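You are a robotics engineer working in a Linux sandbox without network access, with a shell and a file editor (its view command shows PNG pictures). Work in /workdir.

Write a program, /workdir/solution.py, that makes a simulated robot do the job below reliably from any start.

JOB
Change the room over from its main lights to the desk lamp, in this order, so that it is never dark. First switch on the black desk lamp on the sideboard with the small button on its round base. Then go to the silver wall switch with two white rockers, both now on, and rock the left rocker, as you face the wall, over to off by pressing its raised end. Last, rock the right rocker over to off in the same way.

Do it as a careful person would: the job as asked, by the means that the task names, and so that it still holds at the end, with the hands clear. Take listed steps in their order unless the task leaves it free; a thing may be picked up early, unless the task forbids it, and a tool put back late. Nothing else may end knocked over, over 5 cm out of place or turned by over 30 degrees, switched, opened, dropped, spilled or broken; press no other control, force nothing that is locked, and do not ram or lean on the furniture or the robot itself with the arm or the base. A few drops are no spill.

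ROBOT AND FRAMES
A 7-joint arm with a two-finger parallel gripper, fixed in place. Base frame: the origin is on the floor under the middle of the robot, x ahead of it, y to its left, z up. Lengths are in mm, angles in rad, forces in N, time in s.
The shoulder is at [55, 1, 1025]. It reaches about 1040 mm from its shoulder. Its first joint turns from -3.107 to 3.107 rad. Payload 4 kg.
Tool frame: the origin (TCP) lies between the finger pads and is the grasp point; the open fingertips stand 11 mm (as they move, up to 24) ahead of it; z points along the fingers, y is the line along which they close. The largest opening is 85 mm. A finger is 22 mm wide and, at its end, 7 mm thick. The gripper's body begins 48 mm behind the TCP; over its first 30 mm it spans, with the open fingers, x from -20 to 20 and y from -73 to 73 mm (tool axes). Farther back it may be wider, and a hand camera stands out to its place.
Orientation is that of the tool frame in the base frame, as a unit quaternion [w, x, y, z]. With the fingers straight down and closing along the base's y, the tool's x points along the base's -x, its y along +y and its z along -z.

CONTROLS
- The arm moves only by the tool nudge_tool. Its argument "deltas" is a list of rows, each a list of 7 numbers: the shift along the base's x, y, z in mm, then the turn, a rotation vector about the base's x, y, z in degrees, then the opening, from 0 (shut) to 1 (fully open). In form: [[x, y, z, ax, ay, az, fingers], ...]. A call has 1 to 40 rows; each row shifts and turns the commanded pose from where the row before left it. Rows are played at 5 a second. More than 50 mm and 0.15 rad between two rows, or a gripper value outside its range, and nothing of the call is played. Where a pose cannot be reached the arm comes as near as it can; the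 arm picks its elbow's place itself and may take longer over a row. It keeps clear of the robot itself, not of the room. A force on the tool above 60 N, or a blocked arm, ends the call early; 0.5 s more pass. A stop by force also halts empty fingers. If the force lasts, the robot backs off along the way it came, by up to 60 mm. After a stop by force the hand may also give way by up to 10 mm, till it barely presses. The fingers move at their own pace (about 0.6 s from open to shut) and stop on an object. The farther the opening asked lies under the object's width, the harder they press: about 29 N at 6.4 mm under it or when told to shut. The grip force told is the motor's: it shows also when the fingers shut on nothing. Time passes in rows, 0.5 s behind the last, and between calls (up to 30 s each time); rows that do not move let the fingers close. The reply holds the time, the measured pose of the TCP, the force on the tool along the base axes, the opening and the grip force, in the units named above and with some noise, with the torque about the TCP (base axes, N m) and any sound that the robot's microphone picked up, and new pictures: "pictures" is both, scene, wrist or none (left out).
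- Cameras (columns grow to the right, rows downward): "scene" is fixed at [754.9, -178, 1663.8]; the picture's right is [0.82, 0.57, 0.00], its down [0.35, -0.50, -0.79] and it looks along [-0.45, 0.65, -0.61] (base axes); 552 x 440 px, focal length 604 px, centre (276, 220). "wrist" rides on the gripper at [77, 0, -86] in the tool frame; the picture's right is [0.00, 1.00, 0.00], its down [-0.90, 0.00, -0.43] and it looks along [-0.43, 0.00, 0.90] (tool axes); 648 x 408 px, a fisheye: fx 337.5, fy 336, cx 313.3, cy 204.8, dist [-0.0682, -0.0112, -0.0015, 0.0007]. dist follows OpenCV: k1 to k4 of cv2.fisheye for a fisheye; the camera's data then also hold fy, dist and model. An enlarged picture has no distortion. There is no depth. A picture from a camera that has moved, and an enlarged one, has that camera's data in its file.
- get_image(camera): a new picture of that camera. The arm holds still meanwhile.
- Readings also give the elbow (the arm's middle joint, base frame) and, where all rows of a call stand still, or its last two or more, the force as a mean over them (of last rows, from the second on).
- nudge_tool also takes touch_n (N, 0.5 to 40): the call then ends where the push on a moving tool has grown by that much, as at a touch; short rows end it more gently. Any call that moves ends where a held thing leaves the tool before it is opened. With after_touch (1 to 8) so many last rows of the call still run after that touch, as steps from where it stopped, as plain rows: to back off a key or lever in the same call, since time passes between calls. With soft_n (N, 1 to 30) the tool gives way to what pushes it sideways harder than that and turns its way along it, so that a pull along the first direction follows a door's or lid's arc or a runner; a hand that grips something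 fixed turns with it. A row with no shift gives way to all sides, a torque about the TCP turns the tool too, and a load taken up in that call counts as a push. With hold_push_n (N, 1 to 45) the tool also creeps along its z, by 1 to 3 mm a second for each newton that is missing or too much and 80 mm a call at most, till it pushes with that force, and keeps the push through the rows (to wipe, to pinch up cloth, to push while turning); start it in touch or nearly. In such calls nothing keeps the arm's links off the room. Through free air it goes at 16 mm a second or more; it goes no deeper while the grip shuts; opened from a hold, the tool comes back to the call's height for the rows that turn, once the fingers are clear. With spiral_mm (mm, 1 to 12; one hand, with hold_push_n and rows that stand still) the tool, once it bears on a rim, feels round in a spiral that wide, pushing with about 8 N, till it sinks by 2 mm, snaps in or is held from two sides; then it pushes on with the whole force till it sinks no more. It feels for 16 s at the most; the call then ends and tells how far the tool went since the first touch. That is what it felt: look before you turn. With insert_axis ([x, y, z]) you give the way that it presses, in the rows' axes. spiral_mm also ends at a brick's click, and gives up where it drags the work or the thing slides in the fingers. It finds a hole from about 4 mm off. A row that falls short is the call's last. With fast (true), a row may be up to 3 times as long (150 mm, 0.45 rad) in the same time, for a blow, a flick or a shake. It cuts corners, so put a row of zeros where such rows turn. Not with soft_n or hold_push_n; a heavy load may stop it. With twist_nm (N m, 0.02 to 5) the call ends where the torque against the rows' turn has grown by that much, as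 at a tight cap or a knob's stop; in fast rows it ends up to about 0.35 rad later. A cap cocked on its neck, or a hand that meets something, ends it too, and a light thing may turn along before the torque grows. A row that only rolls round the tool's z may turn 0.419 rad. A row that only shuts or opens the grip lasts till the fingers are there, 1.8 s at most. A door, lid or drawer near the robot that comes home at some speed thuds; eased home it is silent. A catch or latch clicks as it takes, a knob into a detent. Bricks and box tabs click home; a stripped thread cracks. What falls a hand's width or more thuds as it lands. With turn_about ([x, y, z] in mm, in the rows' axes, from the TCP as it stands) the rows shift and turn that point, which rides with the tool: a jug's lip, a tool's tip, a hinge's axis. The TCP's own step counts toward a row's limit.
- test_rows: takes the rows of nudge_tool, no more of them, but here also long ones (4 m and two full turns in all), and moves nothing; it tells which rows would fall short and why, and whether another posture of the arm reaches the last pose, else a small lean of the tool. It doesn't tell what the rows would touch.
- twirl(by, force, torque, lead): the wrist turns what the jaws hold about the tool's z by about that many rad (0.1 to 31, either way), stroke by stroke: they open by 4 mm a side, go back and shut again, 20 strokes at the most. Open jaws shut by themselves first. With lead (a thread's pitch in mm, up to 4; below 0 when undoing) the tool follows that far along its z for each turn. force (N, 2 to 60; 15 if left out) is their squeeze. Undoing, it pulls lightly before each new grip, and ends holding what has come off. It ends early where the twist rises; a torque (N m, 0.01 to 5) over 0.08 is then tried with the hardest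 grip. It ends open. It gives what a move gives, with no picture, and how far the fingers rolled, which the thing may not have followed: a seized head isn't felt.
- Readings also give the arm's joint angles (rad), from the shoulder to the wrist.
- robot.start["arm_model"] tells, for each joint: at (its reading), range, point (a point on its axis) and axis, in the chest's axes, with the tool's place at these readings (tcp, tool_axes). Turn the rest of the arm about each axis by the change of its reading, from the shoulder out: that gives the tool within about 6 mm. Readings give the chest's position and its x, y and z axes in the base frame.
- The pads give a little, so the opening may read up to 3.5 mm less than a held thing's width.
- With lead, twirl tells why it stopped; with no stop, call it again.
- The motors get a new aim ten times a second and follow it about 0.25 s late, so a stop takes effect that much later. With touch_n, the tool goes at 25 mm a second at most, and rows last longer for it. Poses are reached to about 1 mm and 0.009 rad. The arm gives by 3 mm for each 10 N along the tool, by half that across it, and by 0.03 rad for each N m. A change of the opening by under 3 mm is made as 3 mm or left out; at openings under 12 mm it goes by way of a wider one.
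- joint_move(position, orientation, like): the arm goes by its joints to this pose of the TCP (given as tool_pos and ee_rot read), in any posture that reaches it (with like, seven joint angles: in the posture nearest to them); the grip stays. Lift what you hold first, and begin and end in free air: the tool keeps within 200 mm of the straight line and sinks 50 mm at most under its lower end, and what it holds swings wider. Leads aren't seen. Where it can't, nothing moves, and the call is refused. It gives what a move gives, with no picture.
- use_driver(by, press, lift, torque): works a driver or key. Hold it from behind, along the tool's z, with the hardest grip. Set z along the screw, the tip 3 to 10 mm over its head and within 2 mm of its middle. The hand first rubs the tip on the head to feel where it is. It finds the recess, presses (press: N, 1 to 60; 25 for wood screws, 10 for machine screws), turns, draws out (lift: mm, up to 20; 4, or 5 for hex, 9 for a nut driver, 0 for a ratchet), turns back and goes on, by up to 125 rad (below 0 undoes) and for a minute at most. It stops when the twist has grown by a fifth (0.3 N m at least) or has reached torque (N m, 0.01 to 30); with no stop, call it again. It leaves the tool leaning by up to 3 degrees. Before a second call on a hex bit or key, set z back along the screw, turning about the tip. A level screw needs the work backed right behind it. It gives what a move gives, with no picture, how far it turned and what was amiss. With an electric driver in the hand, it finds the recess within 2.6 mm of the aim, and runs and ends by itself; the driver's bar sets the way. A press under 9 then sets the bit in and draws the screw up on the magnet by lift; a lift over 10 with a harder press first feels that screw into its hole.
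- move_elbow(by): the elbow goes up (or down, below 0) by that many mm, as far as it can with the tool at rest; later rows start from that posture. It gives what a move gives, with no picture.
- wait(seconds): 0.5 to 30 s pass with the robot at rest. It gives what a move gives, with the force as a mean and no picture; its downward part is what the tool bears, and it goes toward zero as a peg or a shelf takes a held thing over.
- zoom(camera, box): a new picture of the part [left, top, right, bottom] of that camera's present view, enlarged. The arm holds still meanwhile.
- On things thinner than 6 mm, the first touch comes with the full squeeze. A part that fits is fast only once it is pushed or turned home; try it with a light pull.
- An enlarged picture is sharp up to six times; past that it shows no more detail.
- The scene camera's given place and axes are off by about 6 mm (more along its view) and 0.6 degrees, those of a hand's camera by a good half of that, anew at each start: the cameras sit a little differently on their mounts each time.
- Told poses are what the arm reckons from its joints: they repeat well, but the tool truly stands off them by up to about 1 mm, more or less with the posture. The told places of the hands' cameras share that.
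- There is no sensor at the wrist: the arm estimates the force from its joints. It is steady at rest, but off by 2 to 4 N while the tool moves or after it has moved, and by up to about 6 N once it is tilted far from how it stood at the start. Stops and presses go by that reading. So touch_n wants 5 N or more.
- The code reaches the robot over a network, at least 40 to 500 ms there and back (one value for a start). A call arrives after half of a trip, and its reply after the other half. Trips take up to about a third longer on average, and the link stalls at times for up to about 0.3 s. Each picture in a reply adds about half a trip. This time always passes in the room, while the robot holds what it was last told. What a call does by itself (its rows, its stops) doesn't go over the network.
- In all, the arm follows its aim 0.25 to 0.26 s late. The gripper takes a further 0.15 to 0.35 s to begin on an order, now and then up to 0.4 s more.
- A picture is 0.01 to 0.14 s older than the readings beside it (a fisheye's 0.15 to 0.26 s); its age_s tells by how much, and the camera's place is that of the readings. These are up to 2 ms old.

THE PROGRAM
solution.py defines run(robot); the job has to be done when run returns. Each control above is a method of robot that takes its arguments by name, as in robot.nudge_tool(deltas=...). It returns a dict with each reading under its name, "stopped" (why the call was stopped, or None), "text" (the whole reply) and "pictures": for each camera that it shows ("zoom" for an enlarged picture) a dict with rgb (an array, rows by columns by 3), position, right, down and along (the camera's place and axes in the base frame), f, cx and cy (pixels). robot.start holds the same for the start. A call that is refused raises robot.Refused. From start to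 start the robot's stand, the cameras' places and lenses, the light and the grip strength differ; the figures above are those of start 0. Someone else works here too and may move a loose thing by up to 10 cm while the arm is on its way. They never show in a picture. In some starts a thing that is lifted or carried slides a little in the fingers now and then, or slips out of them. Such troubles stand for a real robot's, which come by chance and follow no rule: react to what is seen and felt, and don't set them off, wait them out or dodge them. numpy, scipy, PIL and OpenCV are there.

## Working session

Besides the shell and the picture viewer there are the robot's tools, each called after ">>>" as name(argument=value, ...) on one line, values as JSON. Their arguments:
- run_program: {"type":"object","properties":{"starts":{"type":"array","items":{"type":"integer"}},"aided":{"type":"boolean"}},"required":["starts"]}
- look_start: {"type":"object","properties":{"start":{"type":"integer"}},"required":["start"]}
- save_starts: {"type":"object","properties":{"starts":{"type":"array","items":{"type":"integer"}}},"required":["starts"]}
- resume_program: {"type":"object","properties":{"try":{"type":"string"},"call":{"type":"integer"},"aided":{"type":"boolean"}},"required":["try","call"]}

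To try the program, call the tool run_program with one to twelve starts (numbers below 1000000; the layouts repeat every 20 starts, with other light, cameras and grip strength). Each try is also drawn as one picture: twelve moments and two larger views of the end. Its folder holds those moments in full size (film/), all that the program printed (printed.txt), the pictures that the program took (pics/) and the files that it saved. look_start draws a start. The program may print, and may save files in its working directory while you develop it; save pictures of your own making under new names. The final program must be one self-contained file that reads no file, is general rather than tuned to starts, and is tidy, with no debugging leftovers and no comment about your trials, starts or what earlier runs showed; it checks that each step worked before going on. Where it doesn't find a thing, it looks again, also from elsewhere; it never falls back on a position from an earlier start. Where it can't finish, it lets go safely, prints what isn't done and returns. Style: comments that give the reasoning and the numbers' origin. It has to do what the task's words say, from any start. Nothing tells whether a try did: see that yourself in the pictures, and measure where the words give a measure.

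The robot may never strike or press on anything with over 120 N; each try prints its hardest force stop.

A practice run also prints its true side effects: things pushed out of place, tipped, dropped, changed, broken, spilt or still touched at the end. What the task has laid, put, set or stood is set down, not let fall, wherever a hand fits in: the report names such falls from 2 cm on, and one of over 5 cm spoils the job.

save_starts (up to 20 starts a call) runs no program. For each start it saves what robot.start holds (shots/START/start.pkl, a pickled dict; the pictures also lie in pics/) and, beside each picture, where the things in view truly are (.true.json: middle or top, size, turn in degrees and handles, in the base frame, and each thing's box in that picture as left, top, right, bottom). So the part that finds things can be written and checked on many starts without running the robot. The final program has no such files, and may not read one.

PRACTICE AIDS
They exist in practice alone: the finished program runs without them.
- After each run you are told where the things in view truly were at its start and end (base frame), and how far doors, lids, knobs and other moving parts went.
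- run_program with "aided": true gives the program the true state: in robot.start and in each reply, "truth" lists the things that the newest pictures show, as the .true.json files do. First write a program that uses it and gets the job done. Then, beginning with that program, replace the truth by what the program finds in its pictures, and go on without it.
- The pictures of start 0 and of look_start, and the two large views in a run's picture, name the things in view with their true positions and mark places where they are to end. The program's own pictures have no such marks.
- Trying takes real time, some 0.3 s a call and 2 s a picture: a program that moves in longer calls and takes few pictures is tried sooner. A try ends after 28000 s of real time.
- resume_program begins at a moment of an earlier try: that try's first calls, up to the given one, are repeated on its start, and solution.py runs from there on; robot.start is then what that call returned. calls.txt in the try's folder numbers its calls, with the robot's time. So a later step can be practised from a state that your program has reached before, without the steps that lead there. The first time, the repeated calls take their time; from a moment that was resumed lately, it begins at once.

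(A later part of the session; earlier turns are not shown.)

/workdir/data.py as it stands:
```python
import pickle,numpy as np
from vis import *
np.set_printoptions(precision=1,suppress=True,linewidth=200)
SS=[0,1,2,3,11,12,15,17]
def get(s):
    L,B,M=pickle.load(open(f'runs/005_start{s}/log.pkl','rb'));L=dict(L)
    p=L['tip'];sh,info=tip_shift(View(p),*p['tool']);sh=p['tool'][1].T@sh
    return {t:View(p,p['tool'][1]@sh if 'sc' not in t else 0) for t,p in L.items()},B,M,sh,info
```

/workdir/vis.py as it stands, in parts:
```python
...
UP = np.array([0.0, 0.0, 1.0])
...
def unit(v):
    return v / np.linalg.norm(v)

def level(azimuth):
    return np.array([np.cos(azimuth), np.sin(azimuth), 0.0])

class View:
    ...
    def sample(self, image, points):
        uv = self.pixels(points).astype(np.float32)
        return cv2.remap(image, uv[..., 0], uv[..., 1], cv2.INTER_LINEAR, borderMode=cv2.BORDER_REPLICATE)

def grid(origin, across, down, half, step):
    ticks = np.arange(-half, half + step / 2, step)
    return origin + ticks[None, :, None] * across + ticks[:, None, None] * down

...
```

View /workdir/v/a.jpg

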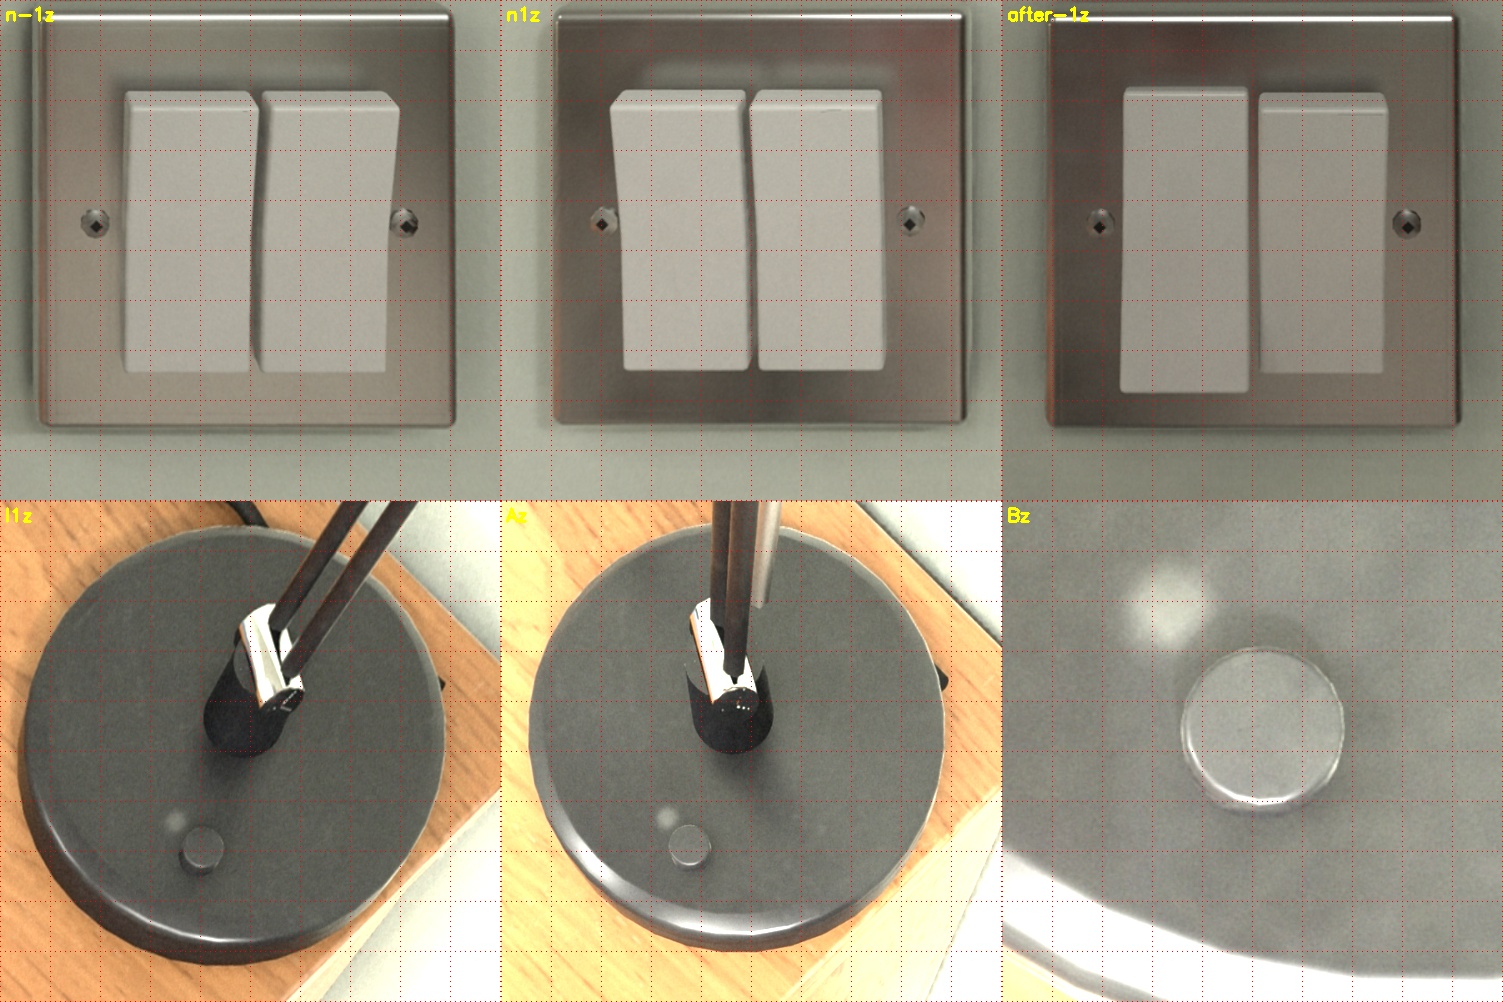

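```bash
cd /workdir; cat >> vis.py <<'E'

PLATE_HALF=41.5; ROCKER_OUTER=26.0; ROCKER_INNER=0.8; ROCKER_HALF=27.0; ROCKER_LOW=5.4; ROCKER_HIGH=12.2

def along(*corners):
    corners = np.array(corners, float)
    return np.vstack([np.linspace(a, b, int(np.linalg.norm(b - a) / 4) + 3)[1:-1] for a, b in zip(corners, corners[1:])])

def square(half, out):
    return along(*[(a * half, b * half, out) for a, b in ((-1, -1), (-1, 1), (1, 1), (1, -1), (-1, -1))])

def rocker_edges(side, raised):
    inner, outer = side * ROCKER_INNER, side * ROCKER_OUTER
    profile = [(raised * ROCKER_HALF, ROCKER_HIGH), (0, ROCKER_LOW), (-raised * ROCKER_HALF, ROCKER_LOW)]
    ring = [(inner, *p) for p in profile] + [(outer, *p) for p in profile[::-1]]
    return along(*ring, ring[0])

def edge_map(view, blur):
    logs = np.log(cv2.GaussianBlur(view.rgb, (0, 0), 1.5) + 5)
    slope = np.hypot(*np.gradient(logs, axis=(0, 1))).mean(axis=2)
    return cv2.GaussianBlur(np.tanh(slope / 0.02), (0, 0), blur)

def on_switch(poses, model):
    yaw = poses[:, 3:]
    right, up, out = model.T
    offset = np.stack([right * np.sin(yaw) - out * np.cos(yaw), -right * np.cos(yaw) - out * np.sin(yaw), up + 0 * yaw], axis=-1)
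    return poses[:, None, :3] + offset

def switch_match(maps, poses):
    def strength(model):
        return np.mean([v.sample(e, on_switch(poses, model)).mean(axis=1) for v, e in maps], axis=0)
    rockers = np.array([[strength(rocker_edges(s, r)) for r in (1, -1)] for s in (-1, 1)])
    plain = np.vstack([along((a, -18, ROCKER_LOW), (a, 18, ROCKER_LOW)) for a in (-13, 13)])
    score = (strength(square(PLATE_HALF, 0)) + rockers.max(axis=1).sum(axis=0)) / 3 - strength(plain)
    return score, rockers[:, 0] - rockers[:, 1]

def refine_switch(views, pose):
    scale = np.array([1, 1, 1, 0.02])
    for blur in (6, 2):
        maps = [(v, edge_map(v, blur)) for v in views]
        start = pose / scale
        fit = optimize.minimize(lambda p: -switch_match(maps, (p * scale)[None])[0][0], start, method="Nelder-Mead",
            options=dict(initial_simplex=start + np.vstack([np.zeros(4), np.eye(4) * blur / 3]), xatol=0.05, fatol=1e-4))
        pose = fit.x * scale
    score, lean = switch_match(maps, pose[None])
    return pose, score[0], lean[:, 0]
E
cat > t1.py <<'E'
from data import *
import vis,time
w=np.array([.7071,.7071,0]);u=np.array([.7071,-.7071,0]);U=np.array([u,w,UP])
D={s:get(s) for s in SS};P={}
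for it in range(2):
  for s in SS:
    V,B,M,sh,info=D[s]
    P[s],sc,lean=refine_switch([V[t] for t in('n-1z','n1z','n0z')],np.r_[M+w*5,np.pi/4])
    p1,sc1,l1=refine_switch([V['after-1z']],P[s]);p2,sc2,l2=refine_switch([V['after1z']],P[s])
    if it: print(s,U@(P[s][:3]-M),'%.1f %.2f'%(np.degrees(P[s][3]),sc),(lean*100),'| after',U@(p1-P[s])[:3],'%.2f'%sc1,l1*100,'| dark %.2f'%sc2,l2*100,sh)
  maps={s:[(D[s][0][t],edge_map(D[s][0][t],2)) for t in('n-1z','n1z','n0z')] for s in SS}
  names='PLATE_HALF ROCKER_OUTER ROCKER_INNER ROCKER_HALF ROCKER_LOW ROCKER_HIGH'.split()
  def f(x):
    for n,v in zip(names,x): setattr(vis,n,v)
    return -sum(switch_match(maps[s],P[s][None])[0][0] for s in SS)
  x=np.array([getattr(vis,n) for n in names])
  r=optimize.minimize(f,x,method='Nelder-Mead',options=dict(initial_simplex=x+np.vstack([np.zeros(6),np.eye(6)*.5]),xatol=.05));f(r.x);print(r.x,r.fun/8)
E
time python3 t1.py
```

```text
[41.8 25.9  1.  27.4  5.2 11.1] -0.7769770622253418
0 [ 1.9  8.5 -0.1] 44.7 0.80 [24.  24.1] | after [-0.3  0.6 -0.3] 0.79 [-25.   19.9] | dark 0.32 [ -9.4 -10.9] [-0.1 -1.2 -0. ]
1 [-0.6  8.   1.3] 46.0 0.74 [21.  24.1] | after [-0.  -0.5 -0.1] 0.74 [-22.7  18.9] | dark 0.24 [-6.9 -7. ] [ 3.5 -3.9  1.7]
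2 [-0.6 10.3 -1.3] 45.2 0.74 [23.7 21.8] | after [-0.5 -0.6  0.9] 0.78 [-25.2  11.3] | dark 0.06 [-0.9 -1. ] [0.9 1.6 0.4]
3 [-1.   6.3  3.3] 45.5 0.83 [25.9 25.8] | after [ 0.  -0.3  0.1] 0.81 [-26.5  20.4] | dark 0.48 [-14.  -16.1] [5.4 1.4 2.6]
11 [-0.1  9.7 -0.7] 45.3 0.77 [21.8 19.4] | after [-0.8  1.4 -0. ] 0.77 [-26.9  17.7] | dark 0.32 [-10.1 -10.8] [2.2 4.4 1. ]
12 [0.5 5.5 4.3] 44.9 0.79 [25.  25.7] | after [-0.4 -0.1 -0.2] 0.77 [-24.6  20.5] | dark 0.36 [-9.9 -6.2] [ 6.2 -4.3  3. ]
15 [0.1 7.  2.9] 45.3 0.80 [23.5 23.5] | after [ 0.2 -0.1  0.1] 0.81 [-24.9  19.4] | dark 0.52 [-14.4 -12.7] [-1.6 -5.2 -0.8]
17 [-0.6  3.3  4.3] 45.8 0.76 [23.3 23.4] | after [ 0.1  0.2 -0.1] 0.75 [-24.9  17.9] | dark 0.26 [-8.3 -6.6] [5.7 5.1 2.7]
[41.8 25.9  1.  27.4  5.2 11.2] -0.7783764004707336
real	0m17.784s
user	0m16.001s
sys	0m1.795s
```

```bash
cd /workdir; sed -i 's/^PLATE_HALF=.*/PLATE_HALF=41.8; ROCKER_OUTER=26.0; ROCKER_INNER=1.0; ROCKER_HALF=27.4; ROCKER_LOW=5.2; ROCKER_HIGH=11.3/' vis.py; cat >> vis.py <<'E'

def azimuth(v):
    return np.arctan2(v[1], v[0])

def room_mask(view):
    rows, cols = np.indices(view.grey.shape)
    x, y = (cols - view.centre[0]) / view.focal[0], (rows - view.centre[1]) / view.focal[1]
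    hand = (y > 0.03) & (abs(x) < 0.17) | (y > 0.15 + 0.35 * abs(x))
    mask = (np.hypot(x, y) < 0.92) & ~hand
    mask[[0, -1]] = mask[:, [0, -1]] = False
    return mask.astype(np.float32)

def switch_candidates(view):
    # panorama
    step = 0.004
    turn, rise = np.meshgrid(azimuth(view.axes[2]) - np.arange(-1.2, 1.2, step), -np.arange(-0.6, 1.4, step))
    rays = np.stack([np.cos(turn), np.sin(turn), rise], axis=-1)
    logs = np.log(cv2.GaussianBlur(view.grey, (0, 0), 1.0) + 5)
    busy = view.sample(np.hypot(*np.gradient(logs)), view.eye + rays) > 0.025
    seen = view.sample(room_mask(view), view.eye + rays) > 0.5
    blobs = ndimage.binary_fill_holes(ndimage.binary_closing(busy & seen, np.ones((9, 9))))
    labels, _ = ndimage.label(ndimage.binary_opening(blobs, np.ones((13, 13))))
    found = []
    for n, (rows, cols) in enumerate(ndimage.find_objects(labels), 1):
        height, width = rows.stop - rows.start, cols.stop - cols.start
        distance = (2 * PLATE_HALF + 8) / (height * step)
        filled = (labels[rows, cols] == n).mean()
        if 150 < distance < 1100 and 0.45 < width / height < 1.4 and filled > 0.6:
            middle = rays[(rows.start + rows.stop) // 2, (cols.start + cols.stop) // 2]
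            around=np.s_[max(rows.start-12,0):rows.stop+12,max(cols.start-12,0):cols.stop+12]
            clutter=(blobs[around]&(labels[around]!=n)).mean()
            found.append((clutter, view.eye + middle * distance))
    return sorted(found, key=lambda f: f[0])

def search_switch(view, guess):
    ray = guess - view.eye
    right = level(azimuth(ray) - np.pi / 2)
    far, a, b, yaw = (g.reshape(-1, 1) for g in np.meshgrid(np.arange(0.85, 1.2, 0.04), np.arange(-10, 11, 2.0), np.arange(-10, 11, 2.0), np.radians(np.arange(-60, 61, 8))))
    poses = np.hstack([view.eye + far * ray + a * right + b * UP, azimuth(ray) + yaw])
    score, _ = switch_match([(view, edge_map(view, 6))], poses)
    return poses[score.argmax()]

BASE_RADIUS=84.5; BUTTON_RADIUS=8.0; BUTTON_OFFSET=50
X,Y=np.eye(3)[:2]
def find_base(view):
    drop, step = 500.0, 4.0
    plane = grid(view.eye - drop * UP, X, Y, 1200, step)
    seen = view.sample(room_mask(view), plane) > 0.5
    red, blue = (view.sample(view.rgb, plane)[..., c] for c in (0, 2))
    wood = (red - blue) > 0.2 * (red + blue)
    angles = np.linspace(0, 2 * np.pi, 72, endpoint=False)
    spokes = np.column_stack([np.cos(angles), np.sin(angles)])
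    best = (0, None)
    for share in (0.35, 0.5, 0.65):
        dark = seen & ~wood & (red < share * np.median(view.rgb[..., 0][room_mask(view) > 0]))
        dark = ndimage.binary_fill_holes(ndimage.binary_closing(dark, iterations=2))
        depth = ndimage.distance_transform_edt(dark)
        for row, col in np.argwhere((depth == ndimage.maximum_filter(depth, 21)) & (depth > 10)):
            radii = depth[row, col] * np.linspace(0.8, 1.4, 40)
            rim = (np.array([col, row]) + spokes[:, None] * radii[:, None]).astype(np.float32)
            profile = cv2.remap(dark.astype(np.float32), rim[..., 0], rim[..., 1], cv2.INTER_LINEAR)
            edge = rim[np.arange(72), np.argmax(profile < 0.5, axis=1)]
            fit = optimize.least_squares(lambda c: np.linalg.norm(edge - c[:2], axis=1) - c[2], [col, row, depth[row, col]], loss="cauchy", f_scale=0.03 * depth[row, col])
            outside = np.clip(np.round(fit.x[:2] + 1.12 * fit.x[2] * spokes).astype(int), 0, len(wood) - 1)
            on_wood = (wood & seen)[outside[:, 1], outside[:, 0]].mean()
            roundness = np.mean(abs(fit.fun) < 0.05 * fit.x[2])
            middle = plane[0, 0] + step * np.array([*fit.x[:2], 0])
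            base = view.eye + (middle - view.eye) * BASE_RADIUS / (fit.x[2] * step)
            if DBG is not None: DBG.append((round(roundness,2),round(on_wood,2),base))
            if on_wood > 0.4 and roundness > max(best[0], 0.7):
                best = (roundness, base)
    return best
DBG=None

def find_button(view, around, reach, centre=None):
    step = 0.4
    plane = grid(around, X, Y, reach + 12, step)
    logs = np.log(cv2.GaussianBlur(view.sample(cv2.GaussianBlur(view.grey,(0,0),0.7), plane), (0, 0), 1.0) + 5)
    dy, dx = np.gradient(logs)
    slope = dx + 1j * dy
    size = abs(slope) + 1e-9
    field = (slope / size) ** 2 * size ** 2 / (size ** 2 + (3 * np.median(size)) ** 2)
    ticks = np.arange(-28, 29) * step
    offset = ticks[None, :] + 1j * ticks[:, None]
    scores = []
    for radius in BUTTON_RADIUS * np.array([0.92, 1.0, 1.08]):
        ring = np.exp(-0.5 * ((abs(offset) - radius) / 0.6) ** 2)
        kernel = ring / ring.sum() * np.exp(2j * np.angle(offset))
        scores.append(cv2.filter2D(field.real, -1, kernel.real) + cv2.filter2D(field.imag, -1, kernel.imag))
    score = np.max(scores, axis=0)
    score[np.linalg.norm(plane - around, axis=2) > reach] = 0
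    best = np.unravel_index(score.argmax(), score.shape)
    rival = score[np.linalg.norm(plane - plane[best], axis=2) > BUTTON_RADIUS / 2].max()
    return plane[best], score[best], rival

def meet(rays):
    A=sum(np.eye(3)-np.outer(d,d) for o,d in rays);b=sum((np.eye(3)-np.outer(d,d))@o for o,d in rays)
    x=np.linalg.solve(A,b);return x,max(np.linalg.norm(np.cross(x-o,d)) for o,d in rays)
E
cat > t2.py <<'E'
from data import *
import vis,time
w=np.array([.7071,.7071,0]);u=np.array([.7071,-.7071,0]);U=np.array([u,w,UP])
for s in SS:
    V,B,M,sh,info=get(s);print('start',s)
    o=''
    for t in('sw0','sw1','l0','l1'):
        c=switch_candidates(V[t]);o+=f' {t}:'+' '.join('%.2f%s'%(a,np.round(U@(b-M))) for a,b in c)
        if t[0]=='s':
            t0=time.time();p=search_switch(V[t+'z'],c[0][1]);p,sc,l=refine_switch([V[t+'z']],p)
            o+=' -> %s %.0f %.2f'%(np.round(U@(p[:3]-M)),np.degrees(p[3]),sc)
    print(o,'%.1fs'%(time.time()-t0));o='';rays=[]
    for t in('sw0','l0','l1','A','B','A1'):
        vis.DBG=[];r,b=find_base(V[t]);o+=f' {t}: %.2f'%r+(str(np.round(b-B)) if b is not None else '')
        bad=[d[:2] for d in vis.DBG if np.linalg.norm(d[2]-B)>120]
        if bad: o+='x(%.2f %.2f)'%max(bad)
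        if t in('l1','A'): P,sc,rv=find_button(V[t+'z'],b+UP*8,70)
        elif t=='B': P,sc,rv=find_button(V['Bz'],P,20)
        else: continue
        rays.append((V[t].eye,unit(P-V[t].eye)));o+=' btn %.2f/%.2f'%(sc,rv)
    print(o);x,e=meet(rays[1:]);x3,e3=meet(rays);x2,e2=meet(rays[:2]);print('   AB',x-B,'%.1f'%e,'all',x3-B,'%.1f'%e3,'lA',x2-B,'%.1f'%e2)
E
time python3 t2.py
```

```text
start 0
 sw0:0.00[-51. -64.  25.] 0.11[-916. -356. -361.] -> [-16. -20.  10.] 48 0.82 sw1:0.00[-15. -48.  24.] -> [ 4.  9. -2.] 45 0.82 l0:0.13[-1264.  -109.  -961.] l1:0.05[-964.  -99. -714.] 0.09[-712. -103. -216.] 0.14[ -982.   300. -1149.] 0.17[-1370.  -185. -1146.] 0.8s
 sw0: 0.00x(0.68 0.00) l0: 0.96[ 21.  52. -16.]x(0.56 0.51) l1: 0.94[ 15.  51. -15.]x(0.57 0.12) btn 0.55/0.29 A: 0.97[ 20.  52. -13.]x(0.40 0.15) btn 0.57/0.39 B: 0.85[ 18.  55. -15.] btn 0.68/0.25 A1: 0.00x(0.53 0.49)
   AB [ 1.4  1.9 -4. ] 0.1 all [ 1.8  1.  -3.7] 1.4 lA [ 1.9 -0.1 -2.2] 0.9
start 1
 sw0:0.01[-50. -78.  31.] -> [-19. -24.  15.] 50 0.81 sw1:0.01[-18. -51.  22.] -> [-4. -3.  6.] 50 0.74 l0:0.14[-1240.   -38.  -865.] l1:0.07[-949.  -82. -666.] 0.8s
 sw0: 0.00x(0.65 0.14) l0: 0.96[ 16.  53. -13.]x(0.49 0.58) l1: 0.96[ 13.  55. -12.]x(0.58 0.42) btn 0.45/0.27 A: 0.97[ 17.  51. -10.]x(0.38 0.15) btn 0.51/0.37 B: 0.86[ 16.  55. -13.] btn 0.65/0.23 A1: 0.00x(0.53 0.42)
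   AB [ 0.1  0.9 -0.5] 0.3 all [-0.3  1.5 -0.3] 1.5 lA [-0.6  2.3 -1.1] 1.1
start 2
 sw0:0.01[-33. -61.  27.] -> [-6. -2.  5.] 49 0.76 sw1:0.00[-26. -56.  26.] -> [-7. -8.  7.] 50 0.73 l0: l1:0.14[-1217.   -67.  -962.] 0.16[-981.   19. -694.] 0.8s
 sw0: 0.00x(0.58 0.06) l0: 0.92[ 20.  50. -10.]x(0.54 0.25) l1: 0.94[14. 55. -9.]x(0.53 0.10) btn 0.42/0.32 A: 0.96[ 16.  51. -12.]x(0.50 0.15) btn 0.51/0.39 B: 0.85[ 15.  56. -15.]x(0.32 0.00) btn 0.64/0.24 A1: 0.00x(0.54 0.53)
   AB [-0.2  0.7 -1.5] 0.5 all [ 11.5 -29.6  87.6] 19.0 lA [ 22.2 -64.5 138.9] 14.9
start 3
 sw0:0.00[-44. -69.  31.] -> [-12. -14.  11.] 49 0.84 sw1:0.00[-19. -50.  27.] 0.08[-513.  -68. -331.] -> [-2.  7.  3.] 45 0.84 l0: l1:0.06[-905. -148. -590.] 0.07[-788.   -7. -301.] 0.10[-1237.  -247. -1039.] 0.8s
 sw0: 0.00x(0.50 0.19) l0: 0.93[16. 52. -6.]x(0.42 0.50) l1: 0.97[ 12.  54. -10.]x(0.71 0.00) btn 0.52/0.33 A: 0.96[15. 52. -6.]x(0.36 0.14) btn 0.62/0.42 B: 0.83[ 15.  56. -10.]x(0.35 0.11) btn 0.70/0.25 A1: 0.00x(0.57 0.49)
   AB [-1.7  1.5  2.6] 0.2 all [-2.3  2.8 -0.6] 0.8 lA [-2.7  3.8 -2. ] 0.1
start 11
 sw0:0.00[-29. -58.  28.] -> [-5.  1.  5.] 49 0.76 sw1:0.00[-18. -52.  26.] 0.07[-487.  -83. -304.] -> [-3. -2.  6.] 49 0.76 l0:0.09[-531.   48. -655.] l1:0.06[-931. -161. -594.] 0.8s
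 sw0: 0.00x(0.51 0.01) l0: 0.93[22. 48. -6.]x(0.54 0.22) l1: 0.94[ 14.  56. -11.]x(0.61 0.07) btn 0.39/0.34 A: 0.96[ 16.  52. -10.]x(0.36 0.11) btn 0.56/0.39 B: 0.81[ 16.  55. -15.] btn 0.66/0.25 A1: 0.00x(0.51 0.47)
   AB [-0.3 -0.6  1.1] 0.1 all [ 12.2 -31.8  91.6] 18.6 lA [ 22.6 -67.4 140.9] 13.1
start 12
 sw0:0.01[-45. -78.  30.] -> [ -9. -18.  13.] 48 0.84 sw1:0.01[-17. -56.  27.] -> [-2. -6.  8.] 49 0.77 l0: l1:0.09[-1078.    40.  -869.] 0.7s
 sw0: 0.00x(0.54 0.15) l0: 0.96[ 20.  51. -10.]x(0.56 0.33) l1: 0.96[15. 45. -1.]x(0.61 0.46) btn 0.54/0.27 A: 0.97[19. 51. -6.]x(0.50 0.00) btn 0.55/0.34 B: 0.83[18. 55. -8.] btn 0.70/0.25 A1: 0.00x(0.54 0.49)
   AB [1.  1.8 1.6] 0.1 all [1.9 0.1 3.7] 2.0 lA [ 2.1 -2.   6. ] 1.1
start 15
 sw0:0.00[-33. -75.  32.] -> [-4. -6.  9.] 48 0.82 sw1:0.00[-20. -69.  31.] -> [-2. -3.  8.] 49 0.81 l0:0.06[ 255. -196. -518.] 0.17[-1120.   126. -1386.] l1: 0.8s
 sw0: 0.00x(0.50 0.00) l0: 0.93[20. 44. -4.]x(0.54 0.14) l1: 0.93[14. 45.  4.]x(0.51 0.58) btn 0.41/0.32 A: 0.96[19. 49. -3.]x(0.33 0.12) btn 0.53/0.37 B: 0.83[19. 54. -9.]x(0.31 0.14) btn 0.64/0.23 A1: 0.00x(0.56 0.38)
   AB [1.4 0.1 3.1] 0.3 all [ 1.2 -0.1  4.4] 0.8 lA [1.1 0.3 3.9] 0.7
start 17
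 sw0:0.00[-31. -69.  34.] -> [-5. -9. 11.] 49 0.75 sw1:0.00[-17. -50.  27.] 0.09[-572.  -29. -387.] -> [-1.  4.  5.] 46 0.78 l0:0.08[ 388. -127. -652.] l1:0.06[-922. -167. -583.] 0.10[-1012.    34.  -726.] 0.8s
 sw0: 0.00x(0.50 0.17) l0: 0.92[21. 37.  4.]x(0.53 0.24) l1: 0.94[14. 50. -3.]x(0.61 0.50) btn 0.38/0.36 A: 0.96[16. 50. -4.]x(0.42 0.14) btn 0.51/0.35 B: 0.81[14. 55. -8.] btn 0.68/0.26 A1: 0.00x(0.53 0.44)
   AB [-0.5 -0.2  5.1] 0.3 all [ 11.9 -28.6  90.8] 17.6 lA [ 21.8 -62.5 138. ] 12.1
real	0m27.618s
user	0m26.727s
sys	0m1.090s
```

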